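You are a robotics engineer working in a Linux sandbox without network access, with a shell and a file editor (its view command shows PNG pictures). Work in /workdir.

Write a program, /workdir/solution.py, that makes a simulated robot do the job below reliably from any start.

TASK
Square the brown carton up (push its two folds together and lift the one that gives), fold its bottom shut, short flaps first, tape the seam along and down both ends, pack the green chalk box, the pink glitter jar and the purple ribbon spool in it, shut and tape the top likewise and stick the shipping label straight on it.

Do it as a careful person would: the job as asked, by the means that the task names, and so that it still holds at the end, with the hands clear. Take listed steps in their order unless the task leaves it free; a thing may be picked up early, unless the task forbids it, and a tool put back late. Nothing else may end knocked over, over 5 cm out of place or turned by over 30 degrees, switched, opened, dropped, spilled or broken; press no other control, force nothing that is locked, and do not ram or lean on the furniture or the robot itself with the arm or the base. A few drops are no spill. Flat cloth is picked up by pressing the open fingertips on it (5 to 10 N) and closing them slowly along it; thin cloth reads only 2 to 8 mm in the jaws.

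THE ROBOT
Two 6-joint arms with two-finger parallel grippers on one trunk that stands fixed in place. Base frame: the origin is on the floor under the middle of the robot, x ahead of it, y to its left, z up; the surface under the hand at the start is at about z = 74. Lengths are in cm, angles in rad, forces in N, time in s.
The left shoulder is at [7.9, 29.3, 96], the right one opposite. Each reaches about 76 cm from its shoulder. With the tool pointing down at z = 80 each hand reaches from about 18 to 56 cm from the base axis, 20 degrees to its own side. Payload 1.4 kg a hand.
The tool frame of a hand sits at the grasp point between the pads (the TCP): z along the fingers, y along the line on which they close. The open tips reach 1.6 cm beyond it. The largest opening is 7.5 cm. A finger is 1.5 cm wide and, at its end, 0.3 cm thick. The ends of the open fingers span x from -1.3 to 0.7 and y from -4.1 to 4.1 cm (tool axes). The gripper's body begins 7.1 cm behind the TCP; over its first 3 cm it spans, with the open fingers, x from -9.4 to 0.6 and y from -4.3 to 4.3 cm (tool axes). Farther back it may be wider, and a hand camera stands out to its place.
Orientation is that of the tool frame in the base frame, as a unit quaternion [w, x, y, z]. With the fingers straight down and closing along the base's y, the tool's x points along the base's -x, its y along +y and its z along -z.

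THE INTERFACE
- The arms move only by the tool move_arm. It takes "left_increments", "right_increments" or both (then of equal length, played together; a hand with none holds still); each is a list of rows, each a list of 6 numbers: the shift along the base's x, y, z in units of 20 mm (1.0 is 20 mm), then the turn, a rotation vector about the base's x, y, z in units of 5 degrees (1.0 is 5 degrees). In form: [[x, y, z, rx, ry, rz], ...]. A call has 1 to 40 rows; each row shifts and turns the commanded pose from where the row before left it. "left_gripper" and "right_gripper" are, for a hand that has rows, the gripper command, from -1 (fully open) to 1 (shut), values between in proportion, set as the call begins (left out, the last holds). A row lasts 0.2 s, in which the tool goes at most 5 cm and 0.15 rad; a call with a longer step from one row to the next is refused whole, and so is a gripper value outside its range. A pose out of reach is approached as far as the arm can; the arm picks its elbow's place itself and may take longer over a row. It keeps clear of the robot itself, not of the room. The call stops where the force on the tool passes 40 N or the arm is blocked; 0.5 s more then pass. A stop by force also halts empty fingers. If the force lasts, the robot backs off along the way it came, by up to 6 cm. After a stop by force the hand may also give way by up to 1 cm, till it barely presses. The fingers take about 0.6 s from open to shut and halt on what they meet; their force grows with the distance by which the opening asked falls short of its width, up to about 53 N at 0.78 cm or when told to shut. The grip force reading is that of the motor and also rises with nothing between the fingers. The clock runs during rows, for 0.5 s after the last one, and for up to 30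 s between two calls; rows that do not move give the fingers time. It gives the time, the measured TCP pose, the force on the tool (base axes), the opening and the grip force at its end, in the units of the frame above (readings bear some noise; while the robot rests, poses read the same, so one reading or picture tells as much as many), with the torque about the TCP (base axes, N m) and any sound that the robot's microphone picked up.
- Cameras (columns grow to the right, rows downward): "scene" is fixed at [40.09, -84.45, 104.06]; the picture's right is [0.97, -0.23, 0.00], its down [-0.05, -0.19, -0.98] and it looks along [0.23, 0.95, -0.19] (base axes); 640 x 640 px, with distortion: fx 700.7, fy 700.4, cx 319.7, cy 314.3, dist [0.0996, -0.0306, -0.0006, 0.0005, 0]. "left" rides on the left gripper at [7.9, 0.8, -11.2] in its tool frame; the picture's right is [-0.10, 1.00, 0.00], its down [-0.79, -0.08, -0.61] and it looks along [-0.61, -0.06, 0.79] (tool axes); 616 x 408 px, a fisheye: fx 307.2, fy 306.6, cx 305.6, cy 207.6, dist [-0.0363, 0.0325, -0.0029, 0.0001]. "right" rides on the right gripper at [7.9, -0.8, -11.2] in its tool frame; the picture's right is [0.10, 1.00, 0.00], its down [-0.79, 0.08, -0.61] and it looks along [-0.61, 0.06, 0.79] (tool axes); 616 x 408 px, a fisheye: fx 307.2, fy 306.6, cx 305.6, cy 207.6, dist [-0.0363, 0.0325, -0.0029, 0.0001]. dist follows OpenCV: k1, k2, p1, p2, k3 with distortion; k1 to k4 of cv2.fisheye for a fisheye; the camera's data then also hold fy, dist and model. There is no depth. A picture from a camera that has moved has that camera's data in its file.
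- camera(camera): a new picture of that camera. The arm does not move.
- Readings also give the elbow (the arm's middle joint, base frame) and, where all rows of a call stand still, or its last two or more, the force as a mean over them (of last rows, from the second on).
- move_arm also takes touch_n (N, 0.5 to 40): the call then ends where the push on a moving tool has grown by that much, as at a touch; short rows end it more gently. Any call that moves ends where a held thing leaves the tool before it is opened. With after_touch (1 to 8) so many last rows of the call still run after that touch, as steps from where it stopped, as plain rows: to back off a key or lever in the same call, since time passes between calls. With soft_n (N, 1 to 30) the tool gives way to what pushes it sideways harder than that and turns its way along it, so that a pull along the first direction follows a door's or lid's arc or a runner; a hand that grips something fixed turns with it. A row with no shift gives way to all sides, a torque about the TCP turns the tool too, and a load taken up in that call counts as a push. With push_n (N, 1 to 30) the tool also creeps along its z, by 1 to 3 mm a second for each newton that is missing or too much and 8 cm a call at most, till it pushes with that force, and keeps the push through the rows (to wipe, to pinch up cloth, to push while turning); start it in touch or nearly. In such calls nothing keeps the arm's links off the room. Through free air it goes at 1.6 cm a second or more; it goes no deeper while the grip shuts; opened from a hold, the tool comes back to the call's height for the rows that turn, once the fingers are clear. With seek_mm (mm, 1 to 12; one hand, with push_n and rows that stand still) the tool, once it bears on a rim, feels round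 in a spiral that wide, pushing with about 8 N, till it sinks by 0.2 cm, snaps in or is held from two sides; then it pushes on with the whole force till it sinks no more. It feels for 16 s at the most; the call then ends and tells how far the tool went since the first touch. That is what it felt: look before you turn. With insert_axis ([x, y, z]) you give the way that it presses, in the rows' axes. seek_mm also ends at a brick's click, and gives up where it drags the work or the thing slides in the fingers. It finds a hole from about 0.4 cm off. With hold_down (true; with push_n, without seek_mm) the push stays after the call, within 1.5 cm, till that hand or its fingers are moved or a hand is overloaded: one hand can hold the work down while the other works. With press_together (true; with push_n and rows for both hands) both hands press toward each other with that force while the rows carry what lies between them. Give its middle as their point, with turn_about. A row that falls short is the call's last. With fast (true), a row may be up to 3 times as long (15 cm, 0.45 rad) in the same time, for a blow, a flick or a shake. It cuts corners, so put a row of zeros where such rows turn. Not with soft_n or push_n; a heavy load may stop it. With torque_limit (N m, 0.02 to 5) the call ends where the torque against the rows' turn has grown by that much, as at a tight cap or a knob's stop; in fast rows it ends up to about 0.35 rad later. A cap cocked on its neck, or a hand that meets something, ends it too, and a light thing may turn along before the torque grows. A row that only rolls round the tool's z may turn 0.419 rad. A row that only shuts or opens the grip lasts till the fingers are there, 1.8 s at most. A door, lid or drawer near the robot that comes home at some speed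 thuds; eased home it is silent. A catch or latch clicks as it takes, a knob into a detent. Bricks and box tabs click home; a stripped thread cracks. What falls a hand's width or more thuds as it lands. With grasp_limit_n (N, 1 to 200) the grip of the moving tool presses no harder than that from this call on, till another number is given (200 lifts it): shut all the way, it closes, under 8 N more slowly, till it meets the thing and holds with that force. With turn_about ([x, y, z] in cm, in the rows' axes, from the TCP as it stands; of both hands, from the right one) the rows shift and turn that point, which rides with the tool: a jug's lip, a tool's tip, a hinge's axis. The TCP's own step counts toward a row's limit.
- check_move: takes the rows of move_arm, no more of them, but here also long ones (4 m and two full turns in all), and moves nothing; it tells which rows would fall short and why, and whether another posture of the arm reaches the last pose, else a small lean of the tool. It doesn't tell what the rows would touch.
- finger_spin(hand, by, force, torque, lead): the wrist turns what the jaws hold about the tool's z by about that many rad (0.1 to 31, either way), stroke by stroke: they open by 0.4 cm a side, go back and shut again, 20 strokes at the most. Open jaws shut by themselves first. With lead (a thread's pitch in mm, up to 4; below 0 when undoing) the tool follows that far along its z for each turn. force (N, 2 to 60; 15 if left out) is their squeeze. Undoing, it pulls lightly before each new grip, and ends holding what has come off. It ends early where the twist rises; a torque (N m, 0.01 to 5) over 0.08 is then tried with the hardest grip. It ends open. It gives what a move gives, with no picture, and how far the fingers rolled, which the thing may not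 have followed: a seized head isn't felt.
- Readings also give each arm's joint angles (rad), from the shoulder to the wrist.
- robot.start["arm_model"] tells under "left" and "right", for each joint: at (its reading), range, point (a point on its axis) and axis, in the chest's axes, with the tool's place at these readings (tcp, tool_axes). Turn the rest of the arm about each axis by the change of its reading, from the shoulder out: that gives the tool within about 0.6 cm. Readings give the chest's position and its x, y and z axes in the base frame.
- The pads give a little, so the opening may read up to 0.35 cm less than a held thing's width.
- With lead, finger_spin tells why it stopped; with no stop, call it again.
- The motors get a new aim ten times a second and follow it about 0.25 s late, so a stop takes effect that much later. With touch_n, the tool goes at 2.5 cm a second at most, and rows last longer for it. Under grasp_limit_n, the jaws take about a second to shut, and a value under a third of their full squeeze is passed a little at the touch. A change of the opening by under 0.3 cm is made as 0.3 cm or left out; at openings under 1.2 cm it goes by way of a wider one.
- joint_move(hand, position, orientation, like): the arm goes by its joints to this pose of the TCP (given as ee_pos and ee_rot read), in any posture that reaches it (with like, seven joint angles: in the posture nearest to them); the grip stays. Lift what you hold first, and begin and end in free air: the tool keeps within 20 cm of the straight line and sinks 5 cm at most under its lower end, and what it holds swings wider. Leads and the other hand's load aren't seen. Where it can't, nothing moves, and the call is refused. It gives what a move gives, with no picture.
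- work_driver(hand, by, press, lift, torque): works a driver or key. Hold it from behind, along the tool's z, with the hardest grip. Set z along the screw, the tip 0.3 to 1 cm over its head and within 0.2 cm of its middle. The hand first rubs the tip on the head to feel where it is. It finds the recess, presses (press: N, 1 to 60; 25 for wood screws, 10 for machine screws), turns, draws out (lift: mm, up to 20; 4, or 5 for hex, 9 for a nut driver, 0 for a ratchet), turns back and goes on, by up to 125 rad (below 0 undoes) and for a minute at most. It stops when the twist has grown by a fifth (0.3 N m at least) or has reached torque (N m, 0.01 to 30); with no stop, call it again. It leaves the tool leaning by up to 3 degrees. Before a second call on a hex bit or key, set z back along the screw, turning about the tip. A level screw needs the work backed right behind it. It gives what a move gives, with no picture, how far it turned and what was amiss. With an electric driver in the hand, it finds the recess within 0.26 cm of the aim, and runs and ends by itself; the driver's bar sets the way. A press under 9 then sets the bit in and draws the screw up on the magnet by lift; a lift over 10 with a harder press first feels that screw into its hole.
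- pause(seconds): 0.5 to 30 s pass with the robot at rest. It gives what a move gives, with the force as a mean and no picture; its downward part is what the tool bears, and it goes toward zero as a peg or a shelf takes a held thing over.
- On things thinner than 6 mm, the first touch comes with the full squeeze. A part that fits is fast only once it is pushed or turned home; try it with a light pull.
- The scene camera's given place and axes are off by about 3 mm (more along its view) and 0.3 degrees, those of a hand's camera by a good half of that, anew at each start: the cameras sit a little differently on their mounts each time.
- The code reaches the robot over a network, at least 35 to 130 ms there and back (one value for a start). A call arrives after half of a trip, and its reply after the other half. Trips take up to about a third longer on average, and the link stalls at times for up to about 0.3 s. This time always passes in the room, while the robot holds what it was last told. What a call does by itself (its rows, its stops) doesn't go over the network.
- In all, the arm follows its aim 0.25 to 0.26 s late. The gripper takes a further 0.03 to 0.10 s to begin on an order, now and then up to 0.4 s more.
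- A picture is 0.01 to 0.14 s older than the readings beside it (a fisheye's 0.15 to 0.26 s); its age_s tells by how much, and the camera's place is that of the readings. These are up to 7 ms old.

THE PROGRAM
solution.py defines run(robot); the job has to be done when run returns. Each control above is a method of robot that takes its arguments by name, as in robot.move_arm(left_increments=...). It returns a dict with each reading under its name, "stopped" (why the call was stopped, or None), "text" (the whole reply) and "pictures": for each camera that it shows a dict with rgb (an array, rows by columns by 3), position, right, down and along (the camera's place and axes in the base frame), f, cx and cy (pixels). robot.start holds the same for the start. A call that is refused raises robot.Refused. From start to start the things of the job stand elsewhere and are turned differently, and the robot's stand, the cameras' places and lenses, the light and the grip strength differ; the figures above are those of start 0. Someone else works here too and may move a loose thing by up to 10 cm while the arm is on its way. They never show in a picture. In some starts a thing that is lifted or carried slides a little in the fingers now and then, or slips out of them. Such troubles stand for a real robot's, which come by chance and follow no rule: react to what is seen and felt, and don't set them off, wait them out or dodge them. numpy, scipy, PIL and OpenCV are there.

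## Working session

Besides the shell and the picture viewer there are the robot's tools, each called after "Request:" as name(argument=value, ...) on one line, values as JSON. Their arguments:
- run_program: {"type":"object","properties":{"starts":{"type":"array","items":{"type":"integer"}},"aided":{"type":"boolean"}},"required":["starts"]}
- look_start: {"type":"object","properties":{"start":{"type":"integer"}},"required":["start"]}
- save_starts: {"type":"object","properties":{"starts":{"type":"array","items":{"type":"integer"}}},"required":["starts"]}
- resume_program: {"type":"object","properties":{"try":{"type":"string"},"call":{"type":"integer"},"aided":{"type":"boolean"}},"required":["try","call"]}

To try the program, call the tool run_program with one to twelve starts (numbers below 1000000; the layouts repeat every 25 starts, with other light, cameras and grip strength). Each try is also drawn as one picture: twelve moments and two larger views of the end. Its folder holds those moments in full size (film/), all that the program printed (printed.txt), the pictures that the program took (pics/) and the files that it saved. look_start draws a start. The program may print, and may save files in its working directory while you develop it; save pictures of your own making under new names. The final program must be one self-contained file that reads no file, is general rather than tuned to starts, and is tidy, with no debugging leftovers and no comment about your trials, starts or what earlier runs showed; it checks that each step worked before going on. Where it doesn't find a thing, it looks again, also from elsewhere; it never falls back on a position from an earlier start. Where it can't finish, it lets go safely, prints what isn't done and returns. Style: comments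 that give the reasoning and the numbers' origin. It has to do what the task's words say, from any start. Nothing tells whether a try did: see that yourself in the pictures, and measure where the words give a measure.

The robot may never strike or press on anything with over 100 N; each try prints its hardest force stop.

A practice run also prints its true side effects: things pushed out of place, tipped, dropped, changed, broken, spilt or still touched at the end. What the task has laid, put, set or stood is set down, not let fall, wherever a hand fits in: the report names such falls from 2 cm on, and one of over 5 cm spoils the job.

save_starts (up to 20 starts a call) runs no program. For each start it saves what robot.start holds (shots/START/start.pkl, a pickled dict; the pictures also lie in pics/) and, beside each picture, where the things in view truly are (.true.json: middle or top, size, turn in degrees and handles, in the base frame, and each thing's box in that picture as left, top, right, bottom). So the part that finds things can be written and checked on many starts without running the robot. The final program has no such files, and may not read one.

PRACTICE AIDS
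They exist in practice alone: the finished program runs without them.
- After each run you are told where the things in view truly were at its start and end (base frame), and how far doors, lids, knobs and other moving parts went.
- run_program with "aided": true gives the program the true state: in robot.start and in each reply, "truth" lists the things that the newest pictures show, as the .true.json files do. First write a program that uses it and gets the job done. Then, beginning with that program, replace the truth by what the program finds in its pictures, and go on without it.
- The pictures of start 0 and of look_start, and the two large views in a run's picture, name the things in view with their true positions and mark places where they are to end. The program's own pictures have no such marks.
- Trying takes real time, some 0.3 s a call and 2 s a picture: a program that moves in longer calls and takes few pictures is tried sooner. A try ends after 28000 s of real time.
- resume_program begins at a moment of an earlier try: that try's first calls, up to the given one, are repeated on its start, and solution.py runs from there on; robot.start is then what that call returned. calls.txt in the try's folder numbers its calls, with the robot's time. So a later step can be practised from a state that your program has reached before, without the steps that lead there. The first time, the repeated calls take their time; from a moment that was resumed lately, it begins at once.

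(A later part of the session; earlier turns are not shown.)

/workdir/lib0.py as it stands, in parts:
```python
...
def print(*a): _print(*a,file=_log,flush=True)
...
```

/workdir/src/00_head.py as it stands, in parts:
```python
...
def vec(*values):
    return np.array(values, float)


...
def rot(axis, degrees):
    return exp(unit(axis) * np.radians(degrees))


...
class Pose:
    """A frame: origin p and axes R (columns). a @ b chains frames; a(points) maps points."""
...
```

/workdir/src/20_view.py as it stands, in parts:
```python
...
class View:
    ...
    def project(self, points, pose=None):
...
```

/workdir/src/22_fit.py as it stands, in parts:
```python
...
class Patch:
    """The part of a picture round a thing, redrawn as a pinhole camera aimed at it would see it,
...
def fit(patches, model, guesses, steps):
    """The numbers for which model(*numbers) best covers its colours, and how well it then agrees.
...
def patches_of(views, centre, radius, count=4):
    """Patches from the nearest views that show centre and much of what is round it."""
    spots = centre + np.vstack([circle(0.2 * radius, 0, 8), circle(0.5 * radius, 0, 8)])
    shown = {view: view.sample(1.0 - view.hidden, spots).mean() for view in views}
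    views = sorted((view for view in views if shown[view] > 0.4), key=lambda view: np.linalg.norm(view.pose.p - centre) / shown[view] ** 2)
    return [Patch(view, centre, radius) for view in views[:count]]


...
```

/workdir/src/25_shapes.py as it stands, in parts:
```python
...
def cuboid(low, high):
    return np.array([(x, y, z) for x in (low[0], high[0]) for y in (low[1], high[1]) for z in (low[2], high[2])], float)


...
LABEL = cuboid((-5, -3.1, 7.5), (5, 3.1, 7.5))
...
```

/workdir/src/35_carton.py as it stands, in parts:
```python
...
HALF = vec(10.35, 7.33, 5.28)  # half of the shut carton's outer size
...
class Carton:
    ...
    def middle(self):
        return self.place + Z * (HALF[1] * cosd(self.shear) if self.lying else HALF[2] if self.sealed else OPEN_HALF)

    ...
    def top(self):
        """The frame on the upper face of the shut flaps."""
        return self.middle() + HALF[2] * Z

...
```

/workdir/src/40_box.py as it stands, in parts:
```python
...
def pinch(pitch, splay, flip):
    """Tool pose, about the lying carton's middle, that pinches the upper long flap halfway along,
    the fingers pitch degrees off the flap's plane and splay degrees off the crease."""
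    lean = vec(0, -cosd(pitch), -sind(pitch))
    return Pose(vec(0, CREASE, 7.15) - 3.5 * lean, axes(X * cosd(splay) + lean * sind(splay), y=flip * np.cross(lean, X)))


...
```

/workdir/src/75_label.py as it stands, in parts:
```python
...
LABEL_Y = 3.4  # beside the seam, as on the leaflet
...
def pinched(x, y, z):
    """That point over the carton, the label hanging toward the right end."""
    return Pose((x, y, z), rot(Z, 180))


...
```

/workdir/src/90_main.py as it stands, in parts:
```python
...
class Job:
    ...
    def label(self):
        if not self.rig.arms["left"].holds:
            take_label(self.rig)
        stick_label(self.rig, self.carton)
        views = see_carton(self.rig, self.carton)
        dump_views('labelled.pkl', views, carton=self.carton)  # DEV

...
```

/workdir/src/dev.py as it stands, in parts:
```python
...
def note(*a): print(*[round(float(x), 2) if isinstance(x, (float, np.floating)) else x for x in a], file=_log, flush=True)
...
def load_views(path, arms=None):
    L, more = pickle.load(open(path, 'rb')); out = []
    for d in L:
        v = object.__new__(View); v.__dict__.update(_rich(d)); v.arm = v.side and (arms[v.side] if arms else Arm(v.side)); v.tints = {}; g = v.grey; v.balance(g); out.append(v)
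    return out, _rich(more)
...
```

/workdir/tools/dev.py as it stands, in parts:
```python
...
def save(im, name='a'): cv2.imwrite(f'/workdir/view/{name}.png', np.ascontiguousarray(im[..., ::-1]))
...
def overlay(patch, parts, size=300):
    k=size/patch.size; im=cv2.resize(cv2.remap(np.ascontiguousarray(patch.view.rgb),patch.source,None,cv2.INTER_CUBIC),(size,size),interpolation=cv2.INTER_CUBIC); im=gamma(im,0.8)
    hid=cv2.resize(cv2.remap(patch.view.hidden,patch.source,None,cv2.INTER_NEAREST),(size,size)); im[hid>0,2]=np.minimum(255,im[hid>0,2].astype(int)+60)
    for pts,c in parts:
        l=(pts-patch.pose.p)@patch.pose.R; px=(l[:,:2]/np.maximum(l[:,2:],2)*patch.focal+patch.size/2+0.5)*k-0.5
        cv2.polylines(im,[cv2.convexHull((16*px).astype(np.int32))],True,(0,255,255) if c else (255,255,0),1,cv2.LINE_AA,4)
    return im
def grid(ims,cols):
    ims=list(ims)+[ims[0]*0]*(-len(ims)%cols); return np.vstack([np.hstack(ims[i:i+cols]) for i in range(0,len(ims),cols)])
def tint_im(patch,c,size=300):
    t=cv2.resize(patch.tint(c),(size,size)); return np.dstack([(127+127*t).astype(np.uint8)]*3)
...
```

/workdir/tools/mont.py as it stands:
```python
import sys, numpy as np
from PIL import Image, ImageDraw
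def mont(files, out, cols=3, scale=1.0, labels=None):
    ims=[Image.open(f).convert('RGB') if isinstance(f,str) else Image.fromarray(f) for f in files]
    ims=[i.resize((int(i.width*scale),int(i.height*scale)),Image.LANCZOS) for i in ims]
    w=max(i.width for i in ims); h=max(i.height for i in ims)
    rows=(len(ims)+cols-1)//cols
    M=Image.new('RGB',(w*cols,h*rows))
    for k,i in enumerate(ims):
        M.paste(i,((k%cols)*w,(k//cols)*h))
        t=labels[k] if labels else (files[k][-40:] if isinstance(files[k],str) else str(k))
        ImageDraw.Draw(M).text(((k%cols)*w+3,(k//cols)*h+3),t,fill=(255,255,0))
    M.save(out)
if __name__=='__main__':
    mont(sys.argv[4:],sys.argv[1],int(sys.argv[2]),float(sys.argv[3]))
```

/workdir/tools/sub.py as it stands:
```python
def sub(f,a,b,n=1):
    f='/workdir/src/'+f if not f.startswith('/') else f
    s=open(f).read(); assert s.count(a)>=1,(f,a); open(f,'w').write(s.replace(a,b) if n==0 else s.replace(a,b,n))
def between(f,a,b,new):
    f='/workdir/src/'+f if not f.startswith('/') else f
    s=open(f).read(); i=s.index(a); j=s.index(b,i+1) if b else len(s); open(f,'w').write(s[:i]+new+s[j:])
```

View /workdir/view/a.png

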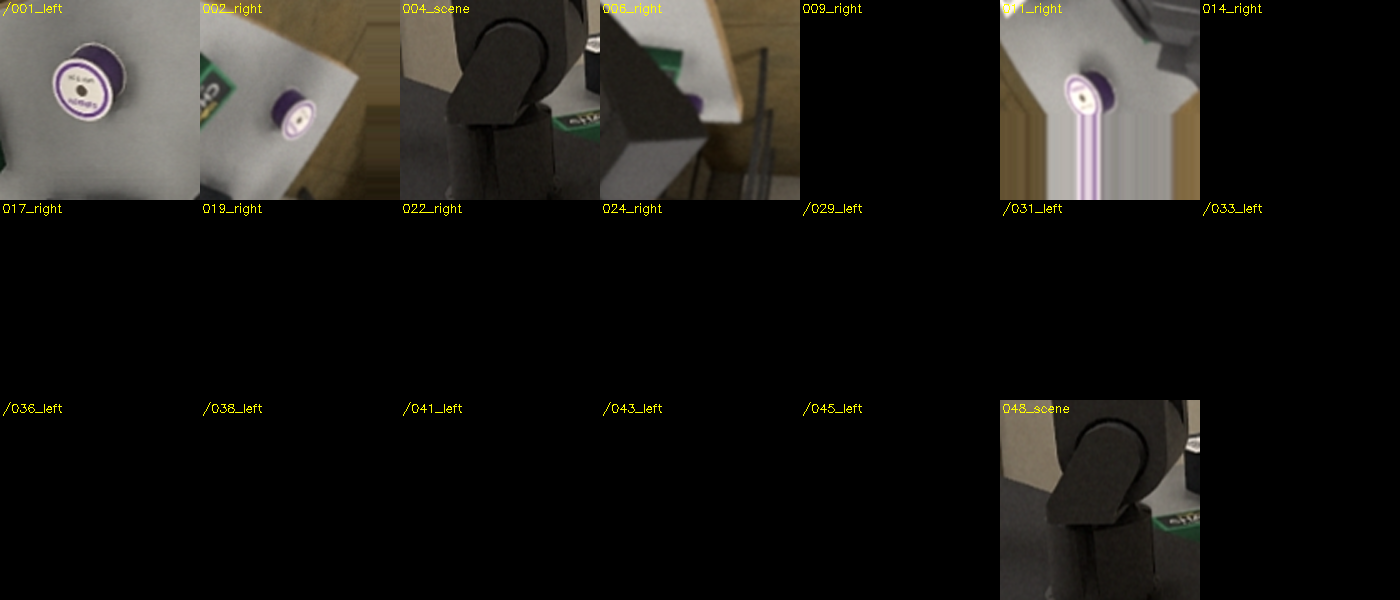

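```bash
cd /workdir; for s in 112 114 115 117 118 122 123; do echo "## $s"; grep -A3 -E "^#[0-9]+ in l" runs/093_start$s/log.txt | grep -E "^#|in box" | cut -c1-130; done | head -70; grep -B6 -A6 "has been moved" runs/093_start122/log.txt | cut -c1-170; cat src/75_label.py
```

```text
## 112
#472 in l tip 37.3 -7.4 77.8 lag 0.4 -0.1 0.1 (0 -1 0) F (2 -1 2) g 5.19
    chalk box in box -5.1 -0.1 4.0 tilt 5 in hand -2.3 0.4 0.9
    chalk box in box -5.1 -0.2 1.9 tilt 0 in hand -5.7 1.7 18.7
#517 in l tip 41.7 0.9 78.5 lag 0.4 -0.5 0.4 (0 -1 0) F (1 -1 2) g 4.51
    glitter jar in box 1.8 -1.8 4.2 tilt 8 in hand -0.2 -0.1 1.9
    glitter jar in box 1.6 -2.0 2.4 tilt 3 in hand -3.9 -2.4 19.0
#543 in l tip 41.1 6.4 78.1 lag 0.1 -0.3 -0.0 (0 0 0) F (-1 0 2) g 5.04
    ribbon spool in box 6.8 0.7 4.3 tilt 5 in hand -0.2 -0.0 1.3
    ribbon spool in box 6.7 0.6 2.2 tilt 0 in hand -2.1 -0.7 19.0
## 114
#604 in l tip 31.1 -9.9 77.8 lag 0.1 0.1 0.1 (0 0 1) F (2 -2 1) g 5.2
    chalk box in box -5.4 0.1 4.5 tilt 10 in hand -2.0 0.2 0.5
    chalk box in box -5.3 0.1 1.9 tilt 0 in hand -5.7 1.9 18.8
#629 in l tip 38.3 -2.9 78.2 lag 0.1 0.2 0.1 (0 0 1) F (0 -1 2) g 4.5
    glitter jar in box 2.8 -1.0 4.0 tilt 8 in hand 0.1 -0.1 1.9
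    glitter jar in box 2.5 -1.2 2.4 tilt 8 in hand -3.6 -2.5 19.1
## 115
#400 in l tip 29.7 -7.8 77.9 lag 0.3 -0.0 0.2 (0 0 0) F (1 0 0) g 5.17
    chalk box in box -5.0 0.0 3.8 tilt 3 in hand -1.9 0.3 1.3
    chalk box in box -5.0 0.0 1.9 tilt 0 in hand -5.4 1.9 19.0
#468 in l tip 38.3 -4.2 78.3 lag 0.3 -0.3 0.2 (0 0 0) F (0 -1 2) g 4.52
    glitter jar in box 2.0 -1.2 4.0 tilt 10 in hand -0.6 -0.5 1.8
    glitter jar in box 1.7 -1.5 2.4 tilt 3 in hand -4.5 -2.2 18.5
## 117
#384 in l tip 30.4 -9.5 77.7 lag 0.2 -0.4 0.0 (0 0 0) F (-1 0 0) g 5.19
    chalk box in box -5.3 -0.8 4.0 tilt 5 in hand -2.2 -0.0 0.9
    chalk box in box -5.3 -0.8 1.9 tilt 0 in hand -5.7 0.9 18.4
#410 in l tip 38.3 -3.9 78.4 lag 0.2 -0.3 0.3 (0 0 0) F (-1 1 0) g 4.49
    glitter jar in box 1.9 -1.4 4.1 tilt 8 in hand -0.5 -0.2 1.9
    glitter jar in box 1.5 -1.8 2.4 tilt 6 in hand -4.4 -1.9 19.2
#515 in l tip 40.8 1.1 78.0 lag 0.2 -0.1 -0.1 (0 0 0) F (-1 0 1) g 5.06
    ribbon spool in box 7.2 0.9 4.5 tilt 4 in hand -0.2 -0.2 1.1
    ribbon spool in box 7.1 1.0 2.2 tilt 0 in hand -2.4 -0.2 19.1
## 118
#438 in l tip 33.6 -9.6 78.3 lag 0.3 0.1 0.6 (0 -1 0) F (0 1 2) g 5.17
    chalk box in box -4.9 0.1 3.8 tilt 4 in hand -2.6 0.5 1.6
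    chalk box in box -5.0 0.0 1.9 tilt 0 in hand -5.9 2.0 19.4
#464 in l tip 40.2 -3.2 78.6 lag -0.2 -0.1 0.5 (0 -1 0) F (0 0 2) g 4.49
    glitter jar in box 1.9 -0.8 4.4 tilt 8 in hand 0.1 -0.3 1.8
    glitter jar in box 1.8 -1.2 2.4 tilt 6 in hand -3.8 -2.8 19.6
## 122
#429 in l tip 33.6 -7.7 78.0 lag 0.4 0.1 0.3 (0 0 0) F (0 0 1) g 5.16
    chalk box in box -5.4 0.1 4.4 tilt 5 in hand -1.8 0.7 0.8
    chalk box in box -5.4 0.1 1.9 tilt 0 in hand -5.5 2.1 18.5
#455 in l tip 40.4 -1.3 78.5 lag 0.3 -0.3 0.3 (0 0 1) F (1 0 2) g 4.46
    glitter jar in box 2.3 -1.0 4.1 tilt 8 in hand 0.1 -0.8 1.9
    glitter jar in box 1.8 -1.4 2.4 tilt 6 in hand -4.1 -2.5 19.4
#481 in l tip 41.7 3.7 78.1 lag -0.1 -0.1 0.0 (0 0 0) F (1 0 1) g 4.99
    ribbon spool in box 6.9 1.5 4.4 tilt 5 in hand 0.1 -0.9 1.4
    ribbon spool in box 6.9 1.5 2.2 tilt 0 in hand -1.6 -1.6 19.1
## 123
#353 in l tip 34.4 -8.7 78.3 lag 0.3 -0.1 0.5 (0 -1 0) F (0 0 2) g 5.16
    chalk box in box -5.2 -0.1 5.0 tilt 12 in hand -2.2 0.2 0.4
    chalk box in box -5.0 -0.3 1.9 tilt 0 in hand -6.2 1.8 19.0
===== 10 stick the label on
  sees feeder [61.7  4.7 17. ] 0.8 2
#628 label -45 l tip 58.7 3.7 81.7 lag 0.0 -0.1 0.2 (0 0 0) F (-4 2 2) g 0.02
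  #628 label 0.2 0.4 8.0 yaw 0.01 0 [81.5, 82.4]
  #637 label 0.2 3.2 5.4 yaw 1.01 25 [88.0, 92.0]
  confirm [-1.2 -0.9  6.8] 0.93 0.7
TROUBLE the carton has been moved ['stick_label:confirm(rig, carton)', 'confirm:raise Trouble("the carton has been moved']
  #645 SEE 47.6 -14.3 146.0 S sh -1 (90 90 90 90) q 0.96 | err 0.3 -0.0 -0.1 -0 wall 88.4 B -,-,-,90 T 90,90,90,90
  #653 label -0.0 3.1 5.6 yaw 0.03 25 [88.3, 92.2]
  #655 label -0.1 3.3 1.1 yaw 0.03 15 [84.5, 86.9]
  #674 label 0.4 3.4 -0.1 yaw 0.03 0 [84.5, 84.5]
  #679 SEE 47.6 -14.4 145.0 S sh -3 (90 90 90 90) q 0.81 | err 0.2 -0.1 -0.1 1 wall 88.4 B -,-,-,- T 90,90,90,90
CKPT 11 679 1334.3


# ---------------------------------------------------------------- the label

LABEL_Y = 3.4  # beside the seam, as on the leaflet


def label_grip(slant):
    """The left hand, in the frame of the point where it pinches the label flat, slant degrees off the label's length."""
    return tip_at(np.zeros(3), rot(Y, 15) @ rot(Z, slant) @ axes(X, y=Z))


def pinched(x, y, z):
    """That point over the carton, the label hanging toward the right end."""
    return Pose((x, y, z), rot(Z, 180))


def thumb(x, z):
    return tip_at(vec(x, LABEL_Y, z), aslant(150, 30), EDGE)


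def take_label(rig):
    """Pinches the end that stands out over the feeder's peeling edge, and draws the label off."""
    def way(slant):
        tool = feeder @ Pose((-3.2, 0, 7.5)) @ label_grip(slant)
        return [tool + -5 * tool.R[:, 2], tool] + [tool + feeder.R @ by for by in (vec(-4, 0, 1.5), vec(-9, 0, 5.5))]

    park(rig, "right")
    feeder = find(rig, "feeder", "left")
    slant = max((0, 15, -15, 30, -30, 45, -45), key=lambda slant: min(0.8, ease(rig, "left", way(slant), 2.5, parts_of("feeder"))))
    before, around, *off = way(slant)
    travel(rig, "left", before, gap=2.5)
    rig.settle("left")
    rig.go("left", around, speed=0.8, rest=2)
    rig.grip("left", 0)
    st(rig, f'label {slant}', 'left'); showlabel(rig, rig.things["feeder"])  # DEV
    arm = rig.arms["left"]
    arm.holds = "label", label_grip(slant)
    arm.held = placed(label_grip(slant).inv(), np.array([(2.5, 0, -1, 3.5), (5.5, 0, -3, 3.5)]))
    rig.go("left", *off, speed=0.5)


def stick_label(rig, carton):
    """Lays the label's hanging end on the carton, pins it with the right hand, lets go of the other
    end and dabs it down: wiping would drag the carton along."""
    top, grip = carton.top(), rig.arms["left"].holds[1]

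    def at(x, z):
        return top @ pinched(x, LABEL_Y - 0.3, z) @ grip

    def dab(x, stay=False):
        travel(rig, "right", top @ thumb(x, 3), gap=3.0)
        rig.go("right", top @ thumb(x, 0), speed=0.6)
        rig.play({"right": [top @ thumb(x, 0)] * 3}, pushes={"right": -6 * Z}, rest=2)
        if not stay:
            lift()

    def lift():
        rig.play({"right": [rig.aim("right")] * 2}, pushes={"right": NO_PUSH})
        rig.shift("right", 3 * Z, speed=0.7)

    travel(rig, "left", at(2.8, 7))
    rig.settle("left")
    dump_views('label.pkl', list(islice(outlooks(rig, "right", top(vec(-1, LABEL_Y, 4)), (26, 33), (20, 40), ["carton"]), 1)) + [rig.look('scene'), rig.look('left')], top=top, tool=rig.where('left'), truth=rig.robot.ever); showlabel(rig, top)  # DEV
    confirm(rig, carton)
    rig.go("left", at(2.8, 3.5), at(3.1, 1.2), speed=0.45, rest=2)
    showlabel(rig, top)  # DEV
    rig.arms["left"].holds, rig.arms["left"].held = None, np.zeros((0, 4))
    dab(-3.5, stay=True)
    rig.grip("left", 1.5)
    rig.go("left", at(8, 2), speed=0.5)
    rig.go("left", at(11, 8))
    lift()
    park(rig, "left")
    for x in (0, 3.5):
        dab(x)
    showlabel(rig, top)  # DEV
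```

```bash
cd /workdir; cat src/60_tape.py; grep -h "^  #[0-9]* label" runs/08[2-9]*/log.txt runs/093*/log.txt | grep " 0 \[8[45]" | awk '{print $3,$4,$5,$7}' | tr '\n' ';'; ls runs/*/labelled.pkl runs/*/label.pkl
```

```text
# ---------------------------------------------------------------- the tape gun
# Frame: origin on the table under the pressure roller as the gun lies on its side plate,
# x from the handle to the head, y toward the blade and the roll.

ROLLER, MIDPLANE, HANDLE = 1.2, 2.9, 2.2  # the roller's radius, the middle plane's height, the handle's width
GUN_WEIGHT, GUN_MIDDLE = 3.5, vec(-12, 5, MIDPLANE)
GUN_BALLS = np.array([(0, 0, z, 1.4) for z in (-1.6, 0, 1.6)] + [(-3, 1.5, z, 1.8) for z in (-1.2, 1.2)]
                     + [(-10.5 + 2.8 * cosd(t), 6.2 + 2.8 * sind(t), 0, 2.9) for t in range(0, 360, 45)]
                     + [(x, 3.35, 0, 1.9) for x in np.arange(-28.5, -14, 2.5)]) + (0, 0, MIDPLANE, 0)


def on_handle(x, lean, camera_to_head=False):
    return Pose((x, 3.35, MIDPLANE - 0.4), axes(vec(sind(lean), 0, -cosd(lean)), y=-Y if camera_to_head else Y))


# Only the working grip lets the wrist lead the gun along the seam, but it takes a gun only near by and
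# turned to the left. The others reach ever farther, and hold it ever farther from its weight.
WORK_GRIP = on_handle(-19, 10, True)
CARRY_GRIPS = [on_handle(*at) for at in ((-21.5, 10), (-21.5, 25), (-22, 40), (-24, 48))]


def carry_grip(rig, *places):
    """The first grip in which the gun is easily reached at all these places, or else the best."""
    return max(CARRY_GRIPS, key=lambda grip: min(0.15, *(rig.margin("right", place @ grip) for place in places)))


def burden(rig, grip):
    """Tells the right arm that it bears the gun in this grip, or (None) nothing."""
    arm = rig.arms["right"]
    arm.weight, arm.held, arm.push_at = 0.0, np.zeros((0, 4)), TIP
    arm.holds = grip and ("gun", grip)
    if grip:
        arm.weight, arm.weight_at = GUN_WEIGHT, grip.inv()(GUN_MIDDLE)
        arm.held, arm.push_at = placed(grip.inv(), GUN_BALLS), grip.inv()(MIDPLANE * Z)


def take_gun(rig, choose):
    find(rig, "gun", "right")
    grip = close_in(rig, "right", "gun", choose, 6.0, hover=7)
    rig.homes.setdefault("gun", rig.things["gun"])
    rig.grip("right", 0, grasp_limit_n=200)
    st(rig, 'gun', 'right')  # DEV
    if not -0.4 < rig.gap("right") - HANDLE < 0.7:
        raise Trouble("missed the gun's handle")
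    burden(rig, grip)
    del rig.room["gun"]
    rise(rig, "right", 5, speed=1.0)
    showgun(rig, grip)  # DEV


def lay_gun(rig, place):
    grip = rig.arms["right"].holds[1]
    travel(rig, "right", eased(rig, "right", place @ grip + 4 * Z), speed=2.2)
    rig.settle("right")
    showgun(rig, grip)  # DEV
    rig.go("right", eased(rig, "right", place @ grip), speed=0.6)
    burden(rig, None)
    rig.grip("right", 6.0)
    put(rig, "gun", place)
    showerr(rig, "gun", place)  # DEV
    rise(rig, "right", 7)
    showerr(rig, "gun", place)  # DEV


def move_gun(rig, place):
    for _ in range(3):
        if alike(rig.things["gun"], place, 2.5, 8):
            return
        take_gun(rig, lambda gun: carry_grip(rig, gun, place))
        lay_gun(rig, place)
        find(rig, "gun", "right")
    raise Trouble("the gun does not come to lie where it should")


def measure_grip(rig):
    """How the gun truly sits in the working grip, from the rims of its roll and core in the hand's camera."""
    def grip(dx, dy, dz, pitch):
        return WORK_GRIP.turned(rot(Y, pitch), WORK_GRIP.p) + (dx, dy, dz)

    def misses(numbers):
        return ((view.project((tool @ grip(*numbers).inv())(points)) - pixels) * normals).sum(1)

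    view, tool, ring, numbers = rig.look("right"), rig.where("right"), circle(1, 0, 90), np.zeros(4)
    warmth = view.chroma[..., 0] - view.chroma[..., 1]
    for reach in (35, 15, 7, 4):
        gun, found = tool @ grip(*numbers).inv(), []
        # Glare may bleach the roll, so its blue core leads.
        for radius, channel in [(3.75, -warmth)] + [(5.5, warmth)] * (reach < 10):
            rim = radius * ring + (-10.5, 6.2, 5.3)
            pixels, normals, sharp = view.edges(channel, gun(rim), ring @ gun.R.T, np.cross(Z, ring) @ gun.R.T, reach, 0.1)
            found.append((rim[sharp], pixels[sharp], normals[sharp]))
        points, pixels, normals = map(np.concatenate, zip(*found))
        if len(points) < 15:
            raise Trouble("the gun is not in the hand as it should be")
        numbers = least_squares(lambda numbers: np.r_[misses(numbers), reach * numbers * (0, 1, 1, 0.03)], numbers, loss="soft_l1").x
    note("  grip", numbers, len(points), np.median(np.abs(misses(numbers))))  # DEV
    numbers[1:] -= (numbers[1], 0, 1.2)  # what a gun that sits true reads, by the dark seam round its core
    burden(rig, grip(*numbers))
    if not alike(grip(*numbers), WORK_GRIP, 1.6, 7):
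        raise Trouble("the gun has slid in the fingers")
    return grip(*numbers)


def gun_tool(x, z, lean, grip=WORK_GRIP):
    """The tool, in the carton's top frame, with the roller at (x, z) and the handle leaning lean
    degrees the way it goes."""
    along, toward_blade = vec(-sind(lean), 0, -cosd(lean)), vec(-cosd(lean), 0, sind(lean))
    return Pose((x, 0, z), np.column_stack([along, toward_blade, np.cross(along, toward_blade)])) @ Pose(-MIDPLANE * Z) @ grip


AT_WALL = HALF[0] + ROLLER
TAIL = -4.1  # where the strip ends on each end wall: short of the other seam's strip
BRACE = tip_at(vec(6, -5.6, 0), aslant(-60, 68), EDGE)  # beside the gun's way, on the far flap


def tape_seam(rig, carton):
    """Rolls one strip up the right end, along the seam and down the left end, where the blade cuts
    it. The left hand holds the flaps down, then the carton against the roller's push. Once the tape
    sticks the strip is finished come what may, as breaking off would tear it."""
    top, arm = carton.top(), rig.arms["right"]

    def roll(x, z, lean, ahead, down, rest=0):
        held = vec(0, 0, rig.arms["left"].push[2]) - 0.6 * ahead * top.R[:, 0]
        rig.play({"right": rig.line("right", top @ gun_tool(x, z, lean, grip), speed=0.5, spin=0.05), "left": [rig.aim("left")]},
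                 pushes={"right": top.R @ vec(ahead, 0, -down), "left": held}, rest=rest)
        at = top.inv()(rig.where("right")(arm.push_at))
        note(f'#{rig.robot.n}', f1((x, z, lean, ahead, down)), 'at', f1(at), 'box', f1((top.inv() @ true_box(rig)).p[:2]), rig.reply.get('heard', ''), flapstr(rig.robot.truth)[10:24])  # DEV
        return at

    def lay(x, z, lean, ahead, down, rest=0):
        """The tape sticks only under some 3 N, and then it is heard to rip off the roll; else press harder."""
        rig.sounds = ""
        for harder in (1, 1.2, 1.4):
            at = roll(x, z, lean, harder * ahead, harder * down, rest)
            if "snap" in rig.sounds:
                raise Trouble("the tape has torn")
            if "rip" in rig.sounds:
                break
            rest = 2
        return at

    travel(rig, "right", top @ gun_tool(-15, TAIL, -10), speed=2.2, rest=2)
    grip = measure_grip(rig)
    hold_shut(rig, carton)
    roll(-AT_WALL - 0.9, TAIL, -10, 0, 0)
    rig.settle("right", point=arm.push_at)
    showgun(rig, grip)  # DEV
    roll(-AT_WALL, TAIL, -10, 0, 0)
    lay(-AT_WALL, TAIL, -10, 5, 0, rest=2)
    x, _, z = lay(-AT_WALL, -1.4, -10, 5, 0)
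    # Over the edge the roller springs forward, 1.2 cm for each newton; it goes on from where it has got to.
    for z in np.arange(max(z + 0.4, -0.8), 3, 0.4):
        if x > -9.0:  # the long flaps begin 0.7 cm short of the wall
            break
        x = roll(-AT_WALL + max(0, z - 0.4), z, -10, 2.8, 0)[0]
    arm.aim, arm.push = top @ gun_tool(x, ROLLER, -10, grip), -5 * Z
    lay(-4, ROLLER, -10, 0.3, 5.5)
    carton.flaps[:] = 90
    rig.play({"left": [rig.aim("left")] * 2}, pushes={"left": NO_PUSH})
    rig.go("left", rig.aim("left") + (3 * Z + 2 * top.R[:, 0]), speed=1)
    rig.go("left", top @ BRACE + 3 * Z, top @ BRACE + 1.5 * Z, gap=0)
    rig.go("left", top @ BRACE, speed=0.5)
    rig.play({"left": [top @ BRACE] * 3}, pushes={"left": -9.5 * Z})
    lay(2, ROLLER, 20, 0.3, 5.5)
    z = lay(8.5, ROLLER, 55, 0.3, 5.5)[2]
    for x in np.arange(9.2, 14.5, 0.5):
        if z < 0:
            break
        z = roll(x, ROLLER, 55, 0.3, 4.5)[2]
    roll(AT_WALL, -1.5, 55, -3, 0.5)
    roll(AT_WALL, -1.6, 55, -5, 0)
    lay(AT_WALL, TAIL, 55, -5, 0)
    # Raising the handle by some 20 degrees brings the blade onto the tape.
    for lean in (27, 18, 10):
        roll(AT_WALL, TAIL, lean, -3.5, 0)
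        if "snap" in rig.sounds:
            break
    roll(AT_WALL, TAIL, lean, 0, 0)
    roll(AT_WALL + 3, TAIL, 27, 0, 0)
    rig.go("right", top @ gun_tool(AT_WALL + 4, 3, 27, grip), speed=1)
    rig.play({"left": [rig.aim("left")] * 2}, pushes={"left": NO_PUSH})
    rig.shift("left", 5 * Z)
    rig.room["carton"] = carton.block()


def shows(views, face, spots, beside):
    """The share of the spots on a face of the carton (a frame, z outward) that look unlike the bare card
    beside each, by the best of the views that face it; None if none does."""
    shares = []
    for view in views:
        points = face(np.stack([spots, *beside]))
        clear = view.sample(1.0 - view.hidden, points.reshape(-1, 3)).reshape(points.shape[:2]).min(0) > 0.9
        if unit(view.pose.p - face.p) @ face.R[:, 2] > 0.3 and clear.mean() > 0.8:
            looks = np.array([[view.sample(channel, row[clear]) for channel in (np.log(view.light), *view.chroma.transpose(2, 0, 1))] for row in points])
            # Tape and label differ from card by 0.3 and more in these logarithms, card from card by under 0.1.
            shares.append(np.mean(np.linalg.norm(looks[0] - looks[1:], axis=1).min(0) > 0.15))
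    return max(shares, default=None)


def check_tape(views, carton):
    """The strip must lie on both flaps all along, and run 3 cm down the ends, as far as these are in view."""
    top = carton.top()
    faces = [(top, np.arange(-9, 9.1, 1))] + [(top @ Pose(g * HALF[0] * X, rot(Y, 90 * g)), g * np.arange(1, 3.1, 0.4)) for g in (1, -1)]
    for face, xs in faces:
        spots = np.array([(x, y, 0) for x in xs for y in (-0.8, 0.8)])
        share = shows(views, face, spots, [spots * (1, 0, 0) + y * Y for y in (-5, 5)])
        note("  tape", share)  # DEV
        if share is not None and share < 0.8:
            raise Trouble("the tape does not cover the seam and both ends")
0.2 3.2 -0.1 0.2;0.0 3.3 -0.1 0.85;0.1 3.2 -0.1 1.82;0.0 3.4 -0.1 -0.43;0.4 3.4 -0.1 0.03;runs/082_start13/label.pkl
runs/082_start13/labelled.pkl
runs/082_start8/label.pkl
runs/082_start8/labelled.pkl
runs/093_start112/label.pkl
runs/093_start112/labelled.pkl
runs/093_start117/label.pkl
runs/093_start117/labelled.pkl
runs/093_start122/label.pkl
runs/093_start122/labelled.pkl
```

```bash
cd /workdir; cat > /tmp/t.py <<'E'
exec(open('/workdir/tools/dev.py').read())
ims=[]
for r in ('082_start13','093_start112','093_start117','093_start122'):
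    views,m=load_views(f'runs/{r}/label.pkl'); tool=m['tool']
    for v in views:
        p=Patch(v,m['top'](vec(0,3,5.5)),9); ims.append(overlay(p,[],230))
    views,m=load_views(f'runs/{r}/labelled.pkl'); top=m['carton'].top()
    for v in views:
        p=Patch(v,top(vec(0,3,0)),12); ims.append(overlay(p,[(top(LABEL*(1,1,0)+(0,3.3,0)),'white')],230))
save(grid(ims,6))
E
rm -f view/a.png; python3 /tmp/t.py
```

```text
(no output)
```

View /workdir/view/a.png

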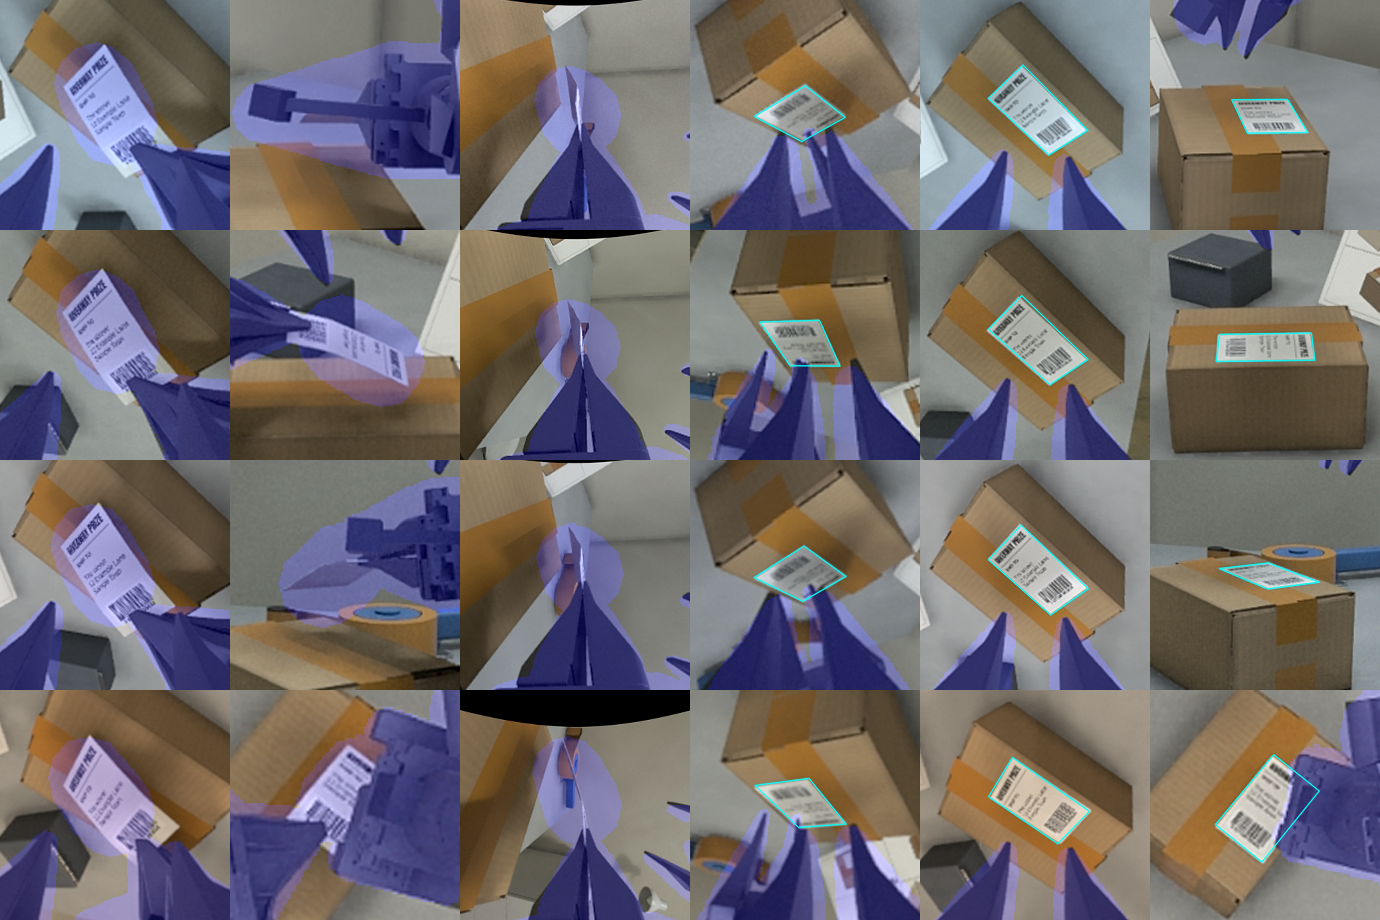

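```bash
cd /workdir; python3 - <<'E'
exec(open('/workdir/tools/sub.py').read())
sub('75_label.py','''def take_label(rig):''','''def label_at(views, pinch, droop):
    """How far the label is from where it should be, if it is meant to reach out from the frame pinch and
    to droop so many degrees: a pose in that frame, or None if it is not there."""
    def model(x, y, yaw):
        return [((pinch @ Pose((x, y, 0), rot(Z, yaw) @ rot(Y, droop)))(LABEL * (1, 1, 0) + PINCH * X), "white")]

    (x, y, yaw), quality = fit(patches_of(views, pinch(PINCH * X), 9), model, [np.zeros(3)], vec(1, 1, 8))
    note("  label seen", x, y, yaw, quality)  # DEV
    return Pose((x, y, 0), rot(Z, yaw)) if quality > 0.4 else None


def take_label(rig):''')
sub('75_label.py','''LABEL_Y = 3.4  # beside the seam, as on the leaflet
''','''LABEL_Y = 3.4  # beside the seam, as on the leaflet
PINCH = 3.2  # from the label's middle to where it is held
''')
sub('75_label.py','Pose((-3.2, 0, 7.5))','Pose((-PINCH, 0, 7.5))')
E
cat > /tmp/t.py <<'E'
exec(open('/workdir/tools/dev.py').read())
ims=[]
for r in ('082_start8','082_start13','093_start112','093_start117','093_start122'):
    views,m=load_views(f'runs/{r}/label.pkl'); top=m['top']
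    v=views[0]; v.hidden[:]=0
    pin=top@pinched(2.8,LABEL_Y-0.3,7)
    d=label_at([v],pin,25); t=m['truth'].get('shipping label')
    p=Patch(v,pin(3*X),9); ims+=[overlay(p,[((pin@(d or Pose())@Pose(R=rot(Y,25)))(LABEL*(1,1,0)+3.2*X),'w')],230), tint_im(p,'white',230)]
    views,m=load_views(f'runs/{r}/labelled.pkl'); top=m['carton'].top()
    pin=top@pinched(3.2,LABEL_Y,0)
    for vs in ([v] for v in views): label_at(vs,pin,0)
    label_at(views,pin,0); print()
    ims+=[tint_im(Patch(v,pin(3*X),9),'white',230) for v in views[:3]]
save(grid(ims,5))
E
rm -f view/a.png; python3 /tmp/t.py
```

```text
  label seen -27.11 3.11 118.22 0.0
  label seen 31.77 -17.99 -38.71 0.0
  label seen -0.02 0.28 -0.17 0.84
  label seen -0.13 -0.04 1.72 0.82
  label seen -0.05 0.07 1.18 0.7

  label seen -21.48 2.37 105.19 0.0
  label seen 17.48 -20.49 -47.41 0.0
  label seen -0.76 0.38 -2.07 0.35
  label seen 0.06 -0.04 0.54 0.4
  label seen -0.01 0.13 2.55 0.3

  label seen -21.53 9.98 87.41 0.0
  label seen 38.33 -36.67 -56.0 0.0
  label seen -0.03 0.27 2.13 0.74
  label seen -0.13 0.38 -1.87 0.59
  label seen 0.01 0.17 1.47 0.56

  label seen -15.55 -2.37 88.45 0.0
  label seen 15.67 -13.33 -32.0 0.0
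  label seen 0.1 -0.04 1.11 0.36
  label seen 0.09 -0.12 -5.31 0.33
  label seen 0.19 0.04 0.9 0.29

  label seen -21.11 6.56 101.33 0.0
  label seen 0.33 -0.33 -1.05 0.23
  label seen -0.14 -0.09 1.69 0.78
  label seen -0.05 -0.1 0.02 0.79
  label seen -0.12 -0.11 0.93 0.69
```

View /workdir/view/a.png

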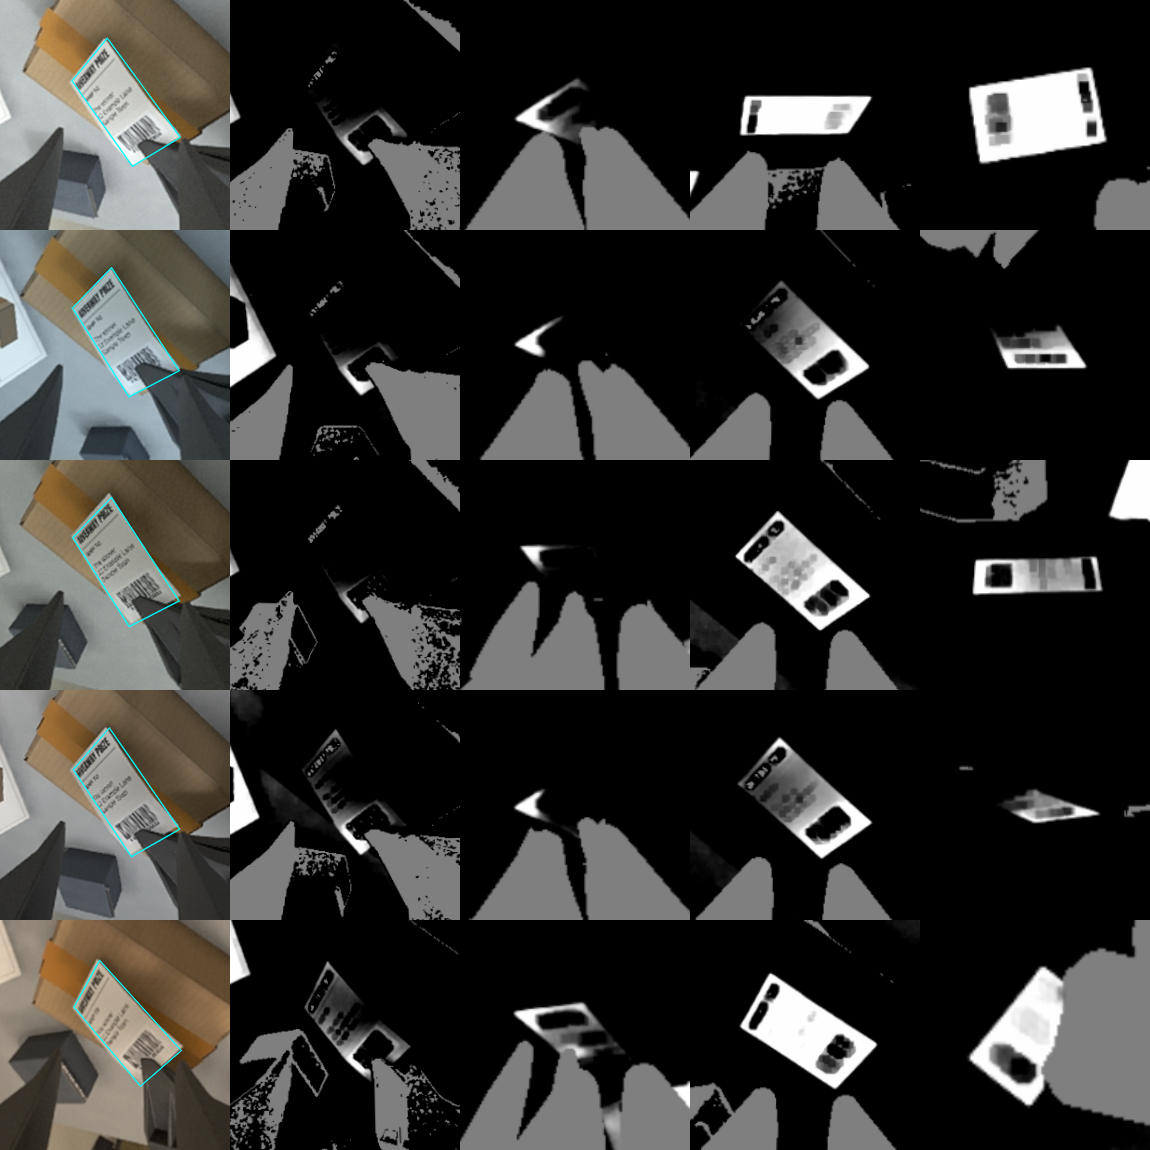

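```bash
cd /workdir; python3 - <<'E'
exec(open('/workdir/tools/sub.py').read())
between('75_label.py','def label_at','def take_label','''def label_at(views, carton, pinch, droop):
    """How far the label is from where it should be, if it is meant to reach out from the frame pinch and to
    droop so many degrees: a pose in that frame, or None if it is not there. In the arms' shadow it is as
    grey as the table, so only that part of it counts which is seen against the carton."""
    def model(x, y, yaw):
        return [((pinch @ Pose((x, y, 0), rot(Z, yaw) @ rot(Y, droop)))(LABEL * (1, 1, 0) + PINCH * X), "paper")]

    for view in views:
        outline = cv2.convexHull(view.project(carton.middle()(cuboid(0.4 - HALF, HALF - 0.4))).astype(np.int32))
        within = cv2.fillConvexPoly(np.zeros_like(view.hidden), outline, 1) > view.hidden
        view.tints["paper"] = within * np.clip(3 - 16 * np.linalg.norm(view.chroma, axis=2), -1, 1).astype(np.float32)
    (x, y, yaw), quality = fit(patches_of(views, pinch(PINCH * X), 9), model, [np.zeros(3)], vec(1, 1, 8))
    note("  label seen", x, y, yaw, quality)  # DEV
    return Pose((x, y, 0), rot(Z, yaw)) if quality > 0.6 and np.hypot(x, y) < 4 else None


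''')
E
cat > /tmp/t.py <<'E'
exec(open('/workdir/tools/dev.py').read())
ims=[]
for r in ('082_start8','082_start13','093_start112','093_start117','093_start122'):
    views,m=load_views(f'runs/{r}/label.pkl'); top=m['top']
    c=Carton(top+-2*HALF[2]*Z); c.lying=False; c.sealed=True
    v=views[0]; v.hidden[:]=(v.light<0.45)&(np.linalg.norm(v.chroma,axis=2)<0.1); v.hidden[:]=cv2.morphologyEx(v.hidden,cv2.MORPH_OPEN,np.ones((9,9)))
    pin=top@pinched(2.8,LABEL_Y-0.3,7)
    d=label_at([v],c,pin,25); t=m['truth'].get('shipping label')
    p=Patch(v,pin(3*X),9); ims+=[overlay(p,[((pin@(d or Pose())@Pose(R=rot(Y,25)))(LABEL*(1,1,0)+3.2*X),'w')],230), tint_im(p,'paper',230)]
    views,m=load_views(f'runs/{r}/labelled.pkl'); c=m['carton']; top=c.top()
    pin=top@pinched(3.2,LABEL_Y,0)
    label_at(views,c,pin,0)
    ims+=[tint_im(Patch(v,pin(3*X),9),'paper',230) for v in views[:3]]
    if os.path.exists(f'runs/{r}/tape1.pkl'):
        views,m=load_views(f'runs/{r}/tape1.pkl'); c=m['carton']; print('none:',label_at(views,c,c.top()@pinched(3.2,LABEL_Y,0),0))
    print()
save(grid(ims,5))
E
rm -f view/a.png; python3 /tmp/t.py
```

```text
  label seen 0.09 0.31 -0.36 0.95
  label seen -0.03 0.08 0.96 0.95
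  label seen 12.44 -20.0 18.67 0.0
none: None

  label seen -0.11 0.15 0.46 0.95
  label seen 0.05 0.13 0.52 0.94
  label seen -2.33 -18.44 62.22 0.0
none: None

  label seen 0.27 -0.09 0.75 0.95
  label seen 0.02 0.07 2.03 0.94
  label seen -17.11 -2.33 90.67 0.0
none: None

  label seen 0.24 0.21 0.26 0.95
  label seen 0.13 -0.08 1.0 0.95
  label seen 2.33 -12.67 18.67 0.0
none: None

  label seen 0.14 -0.0 0.94 0.92
  label seen -0.12 -0.14 1.34 0.96
  label seen 2.33 -12.01 -31.62 0.0
none: None
```

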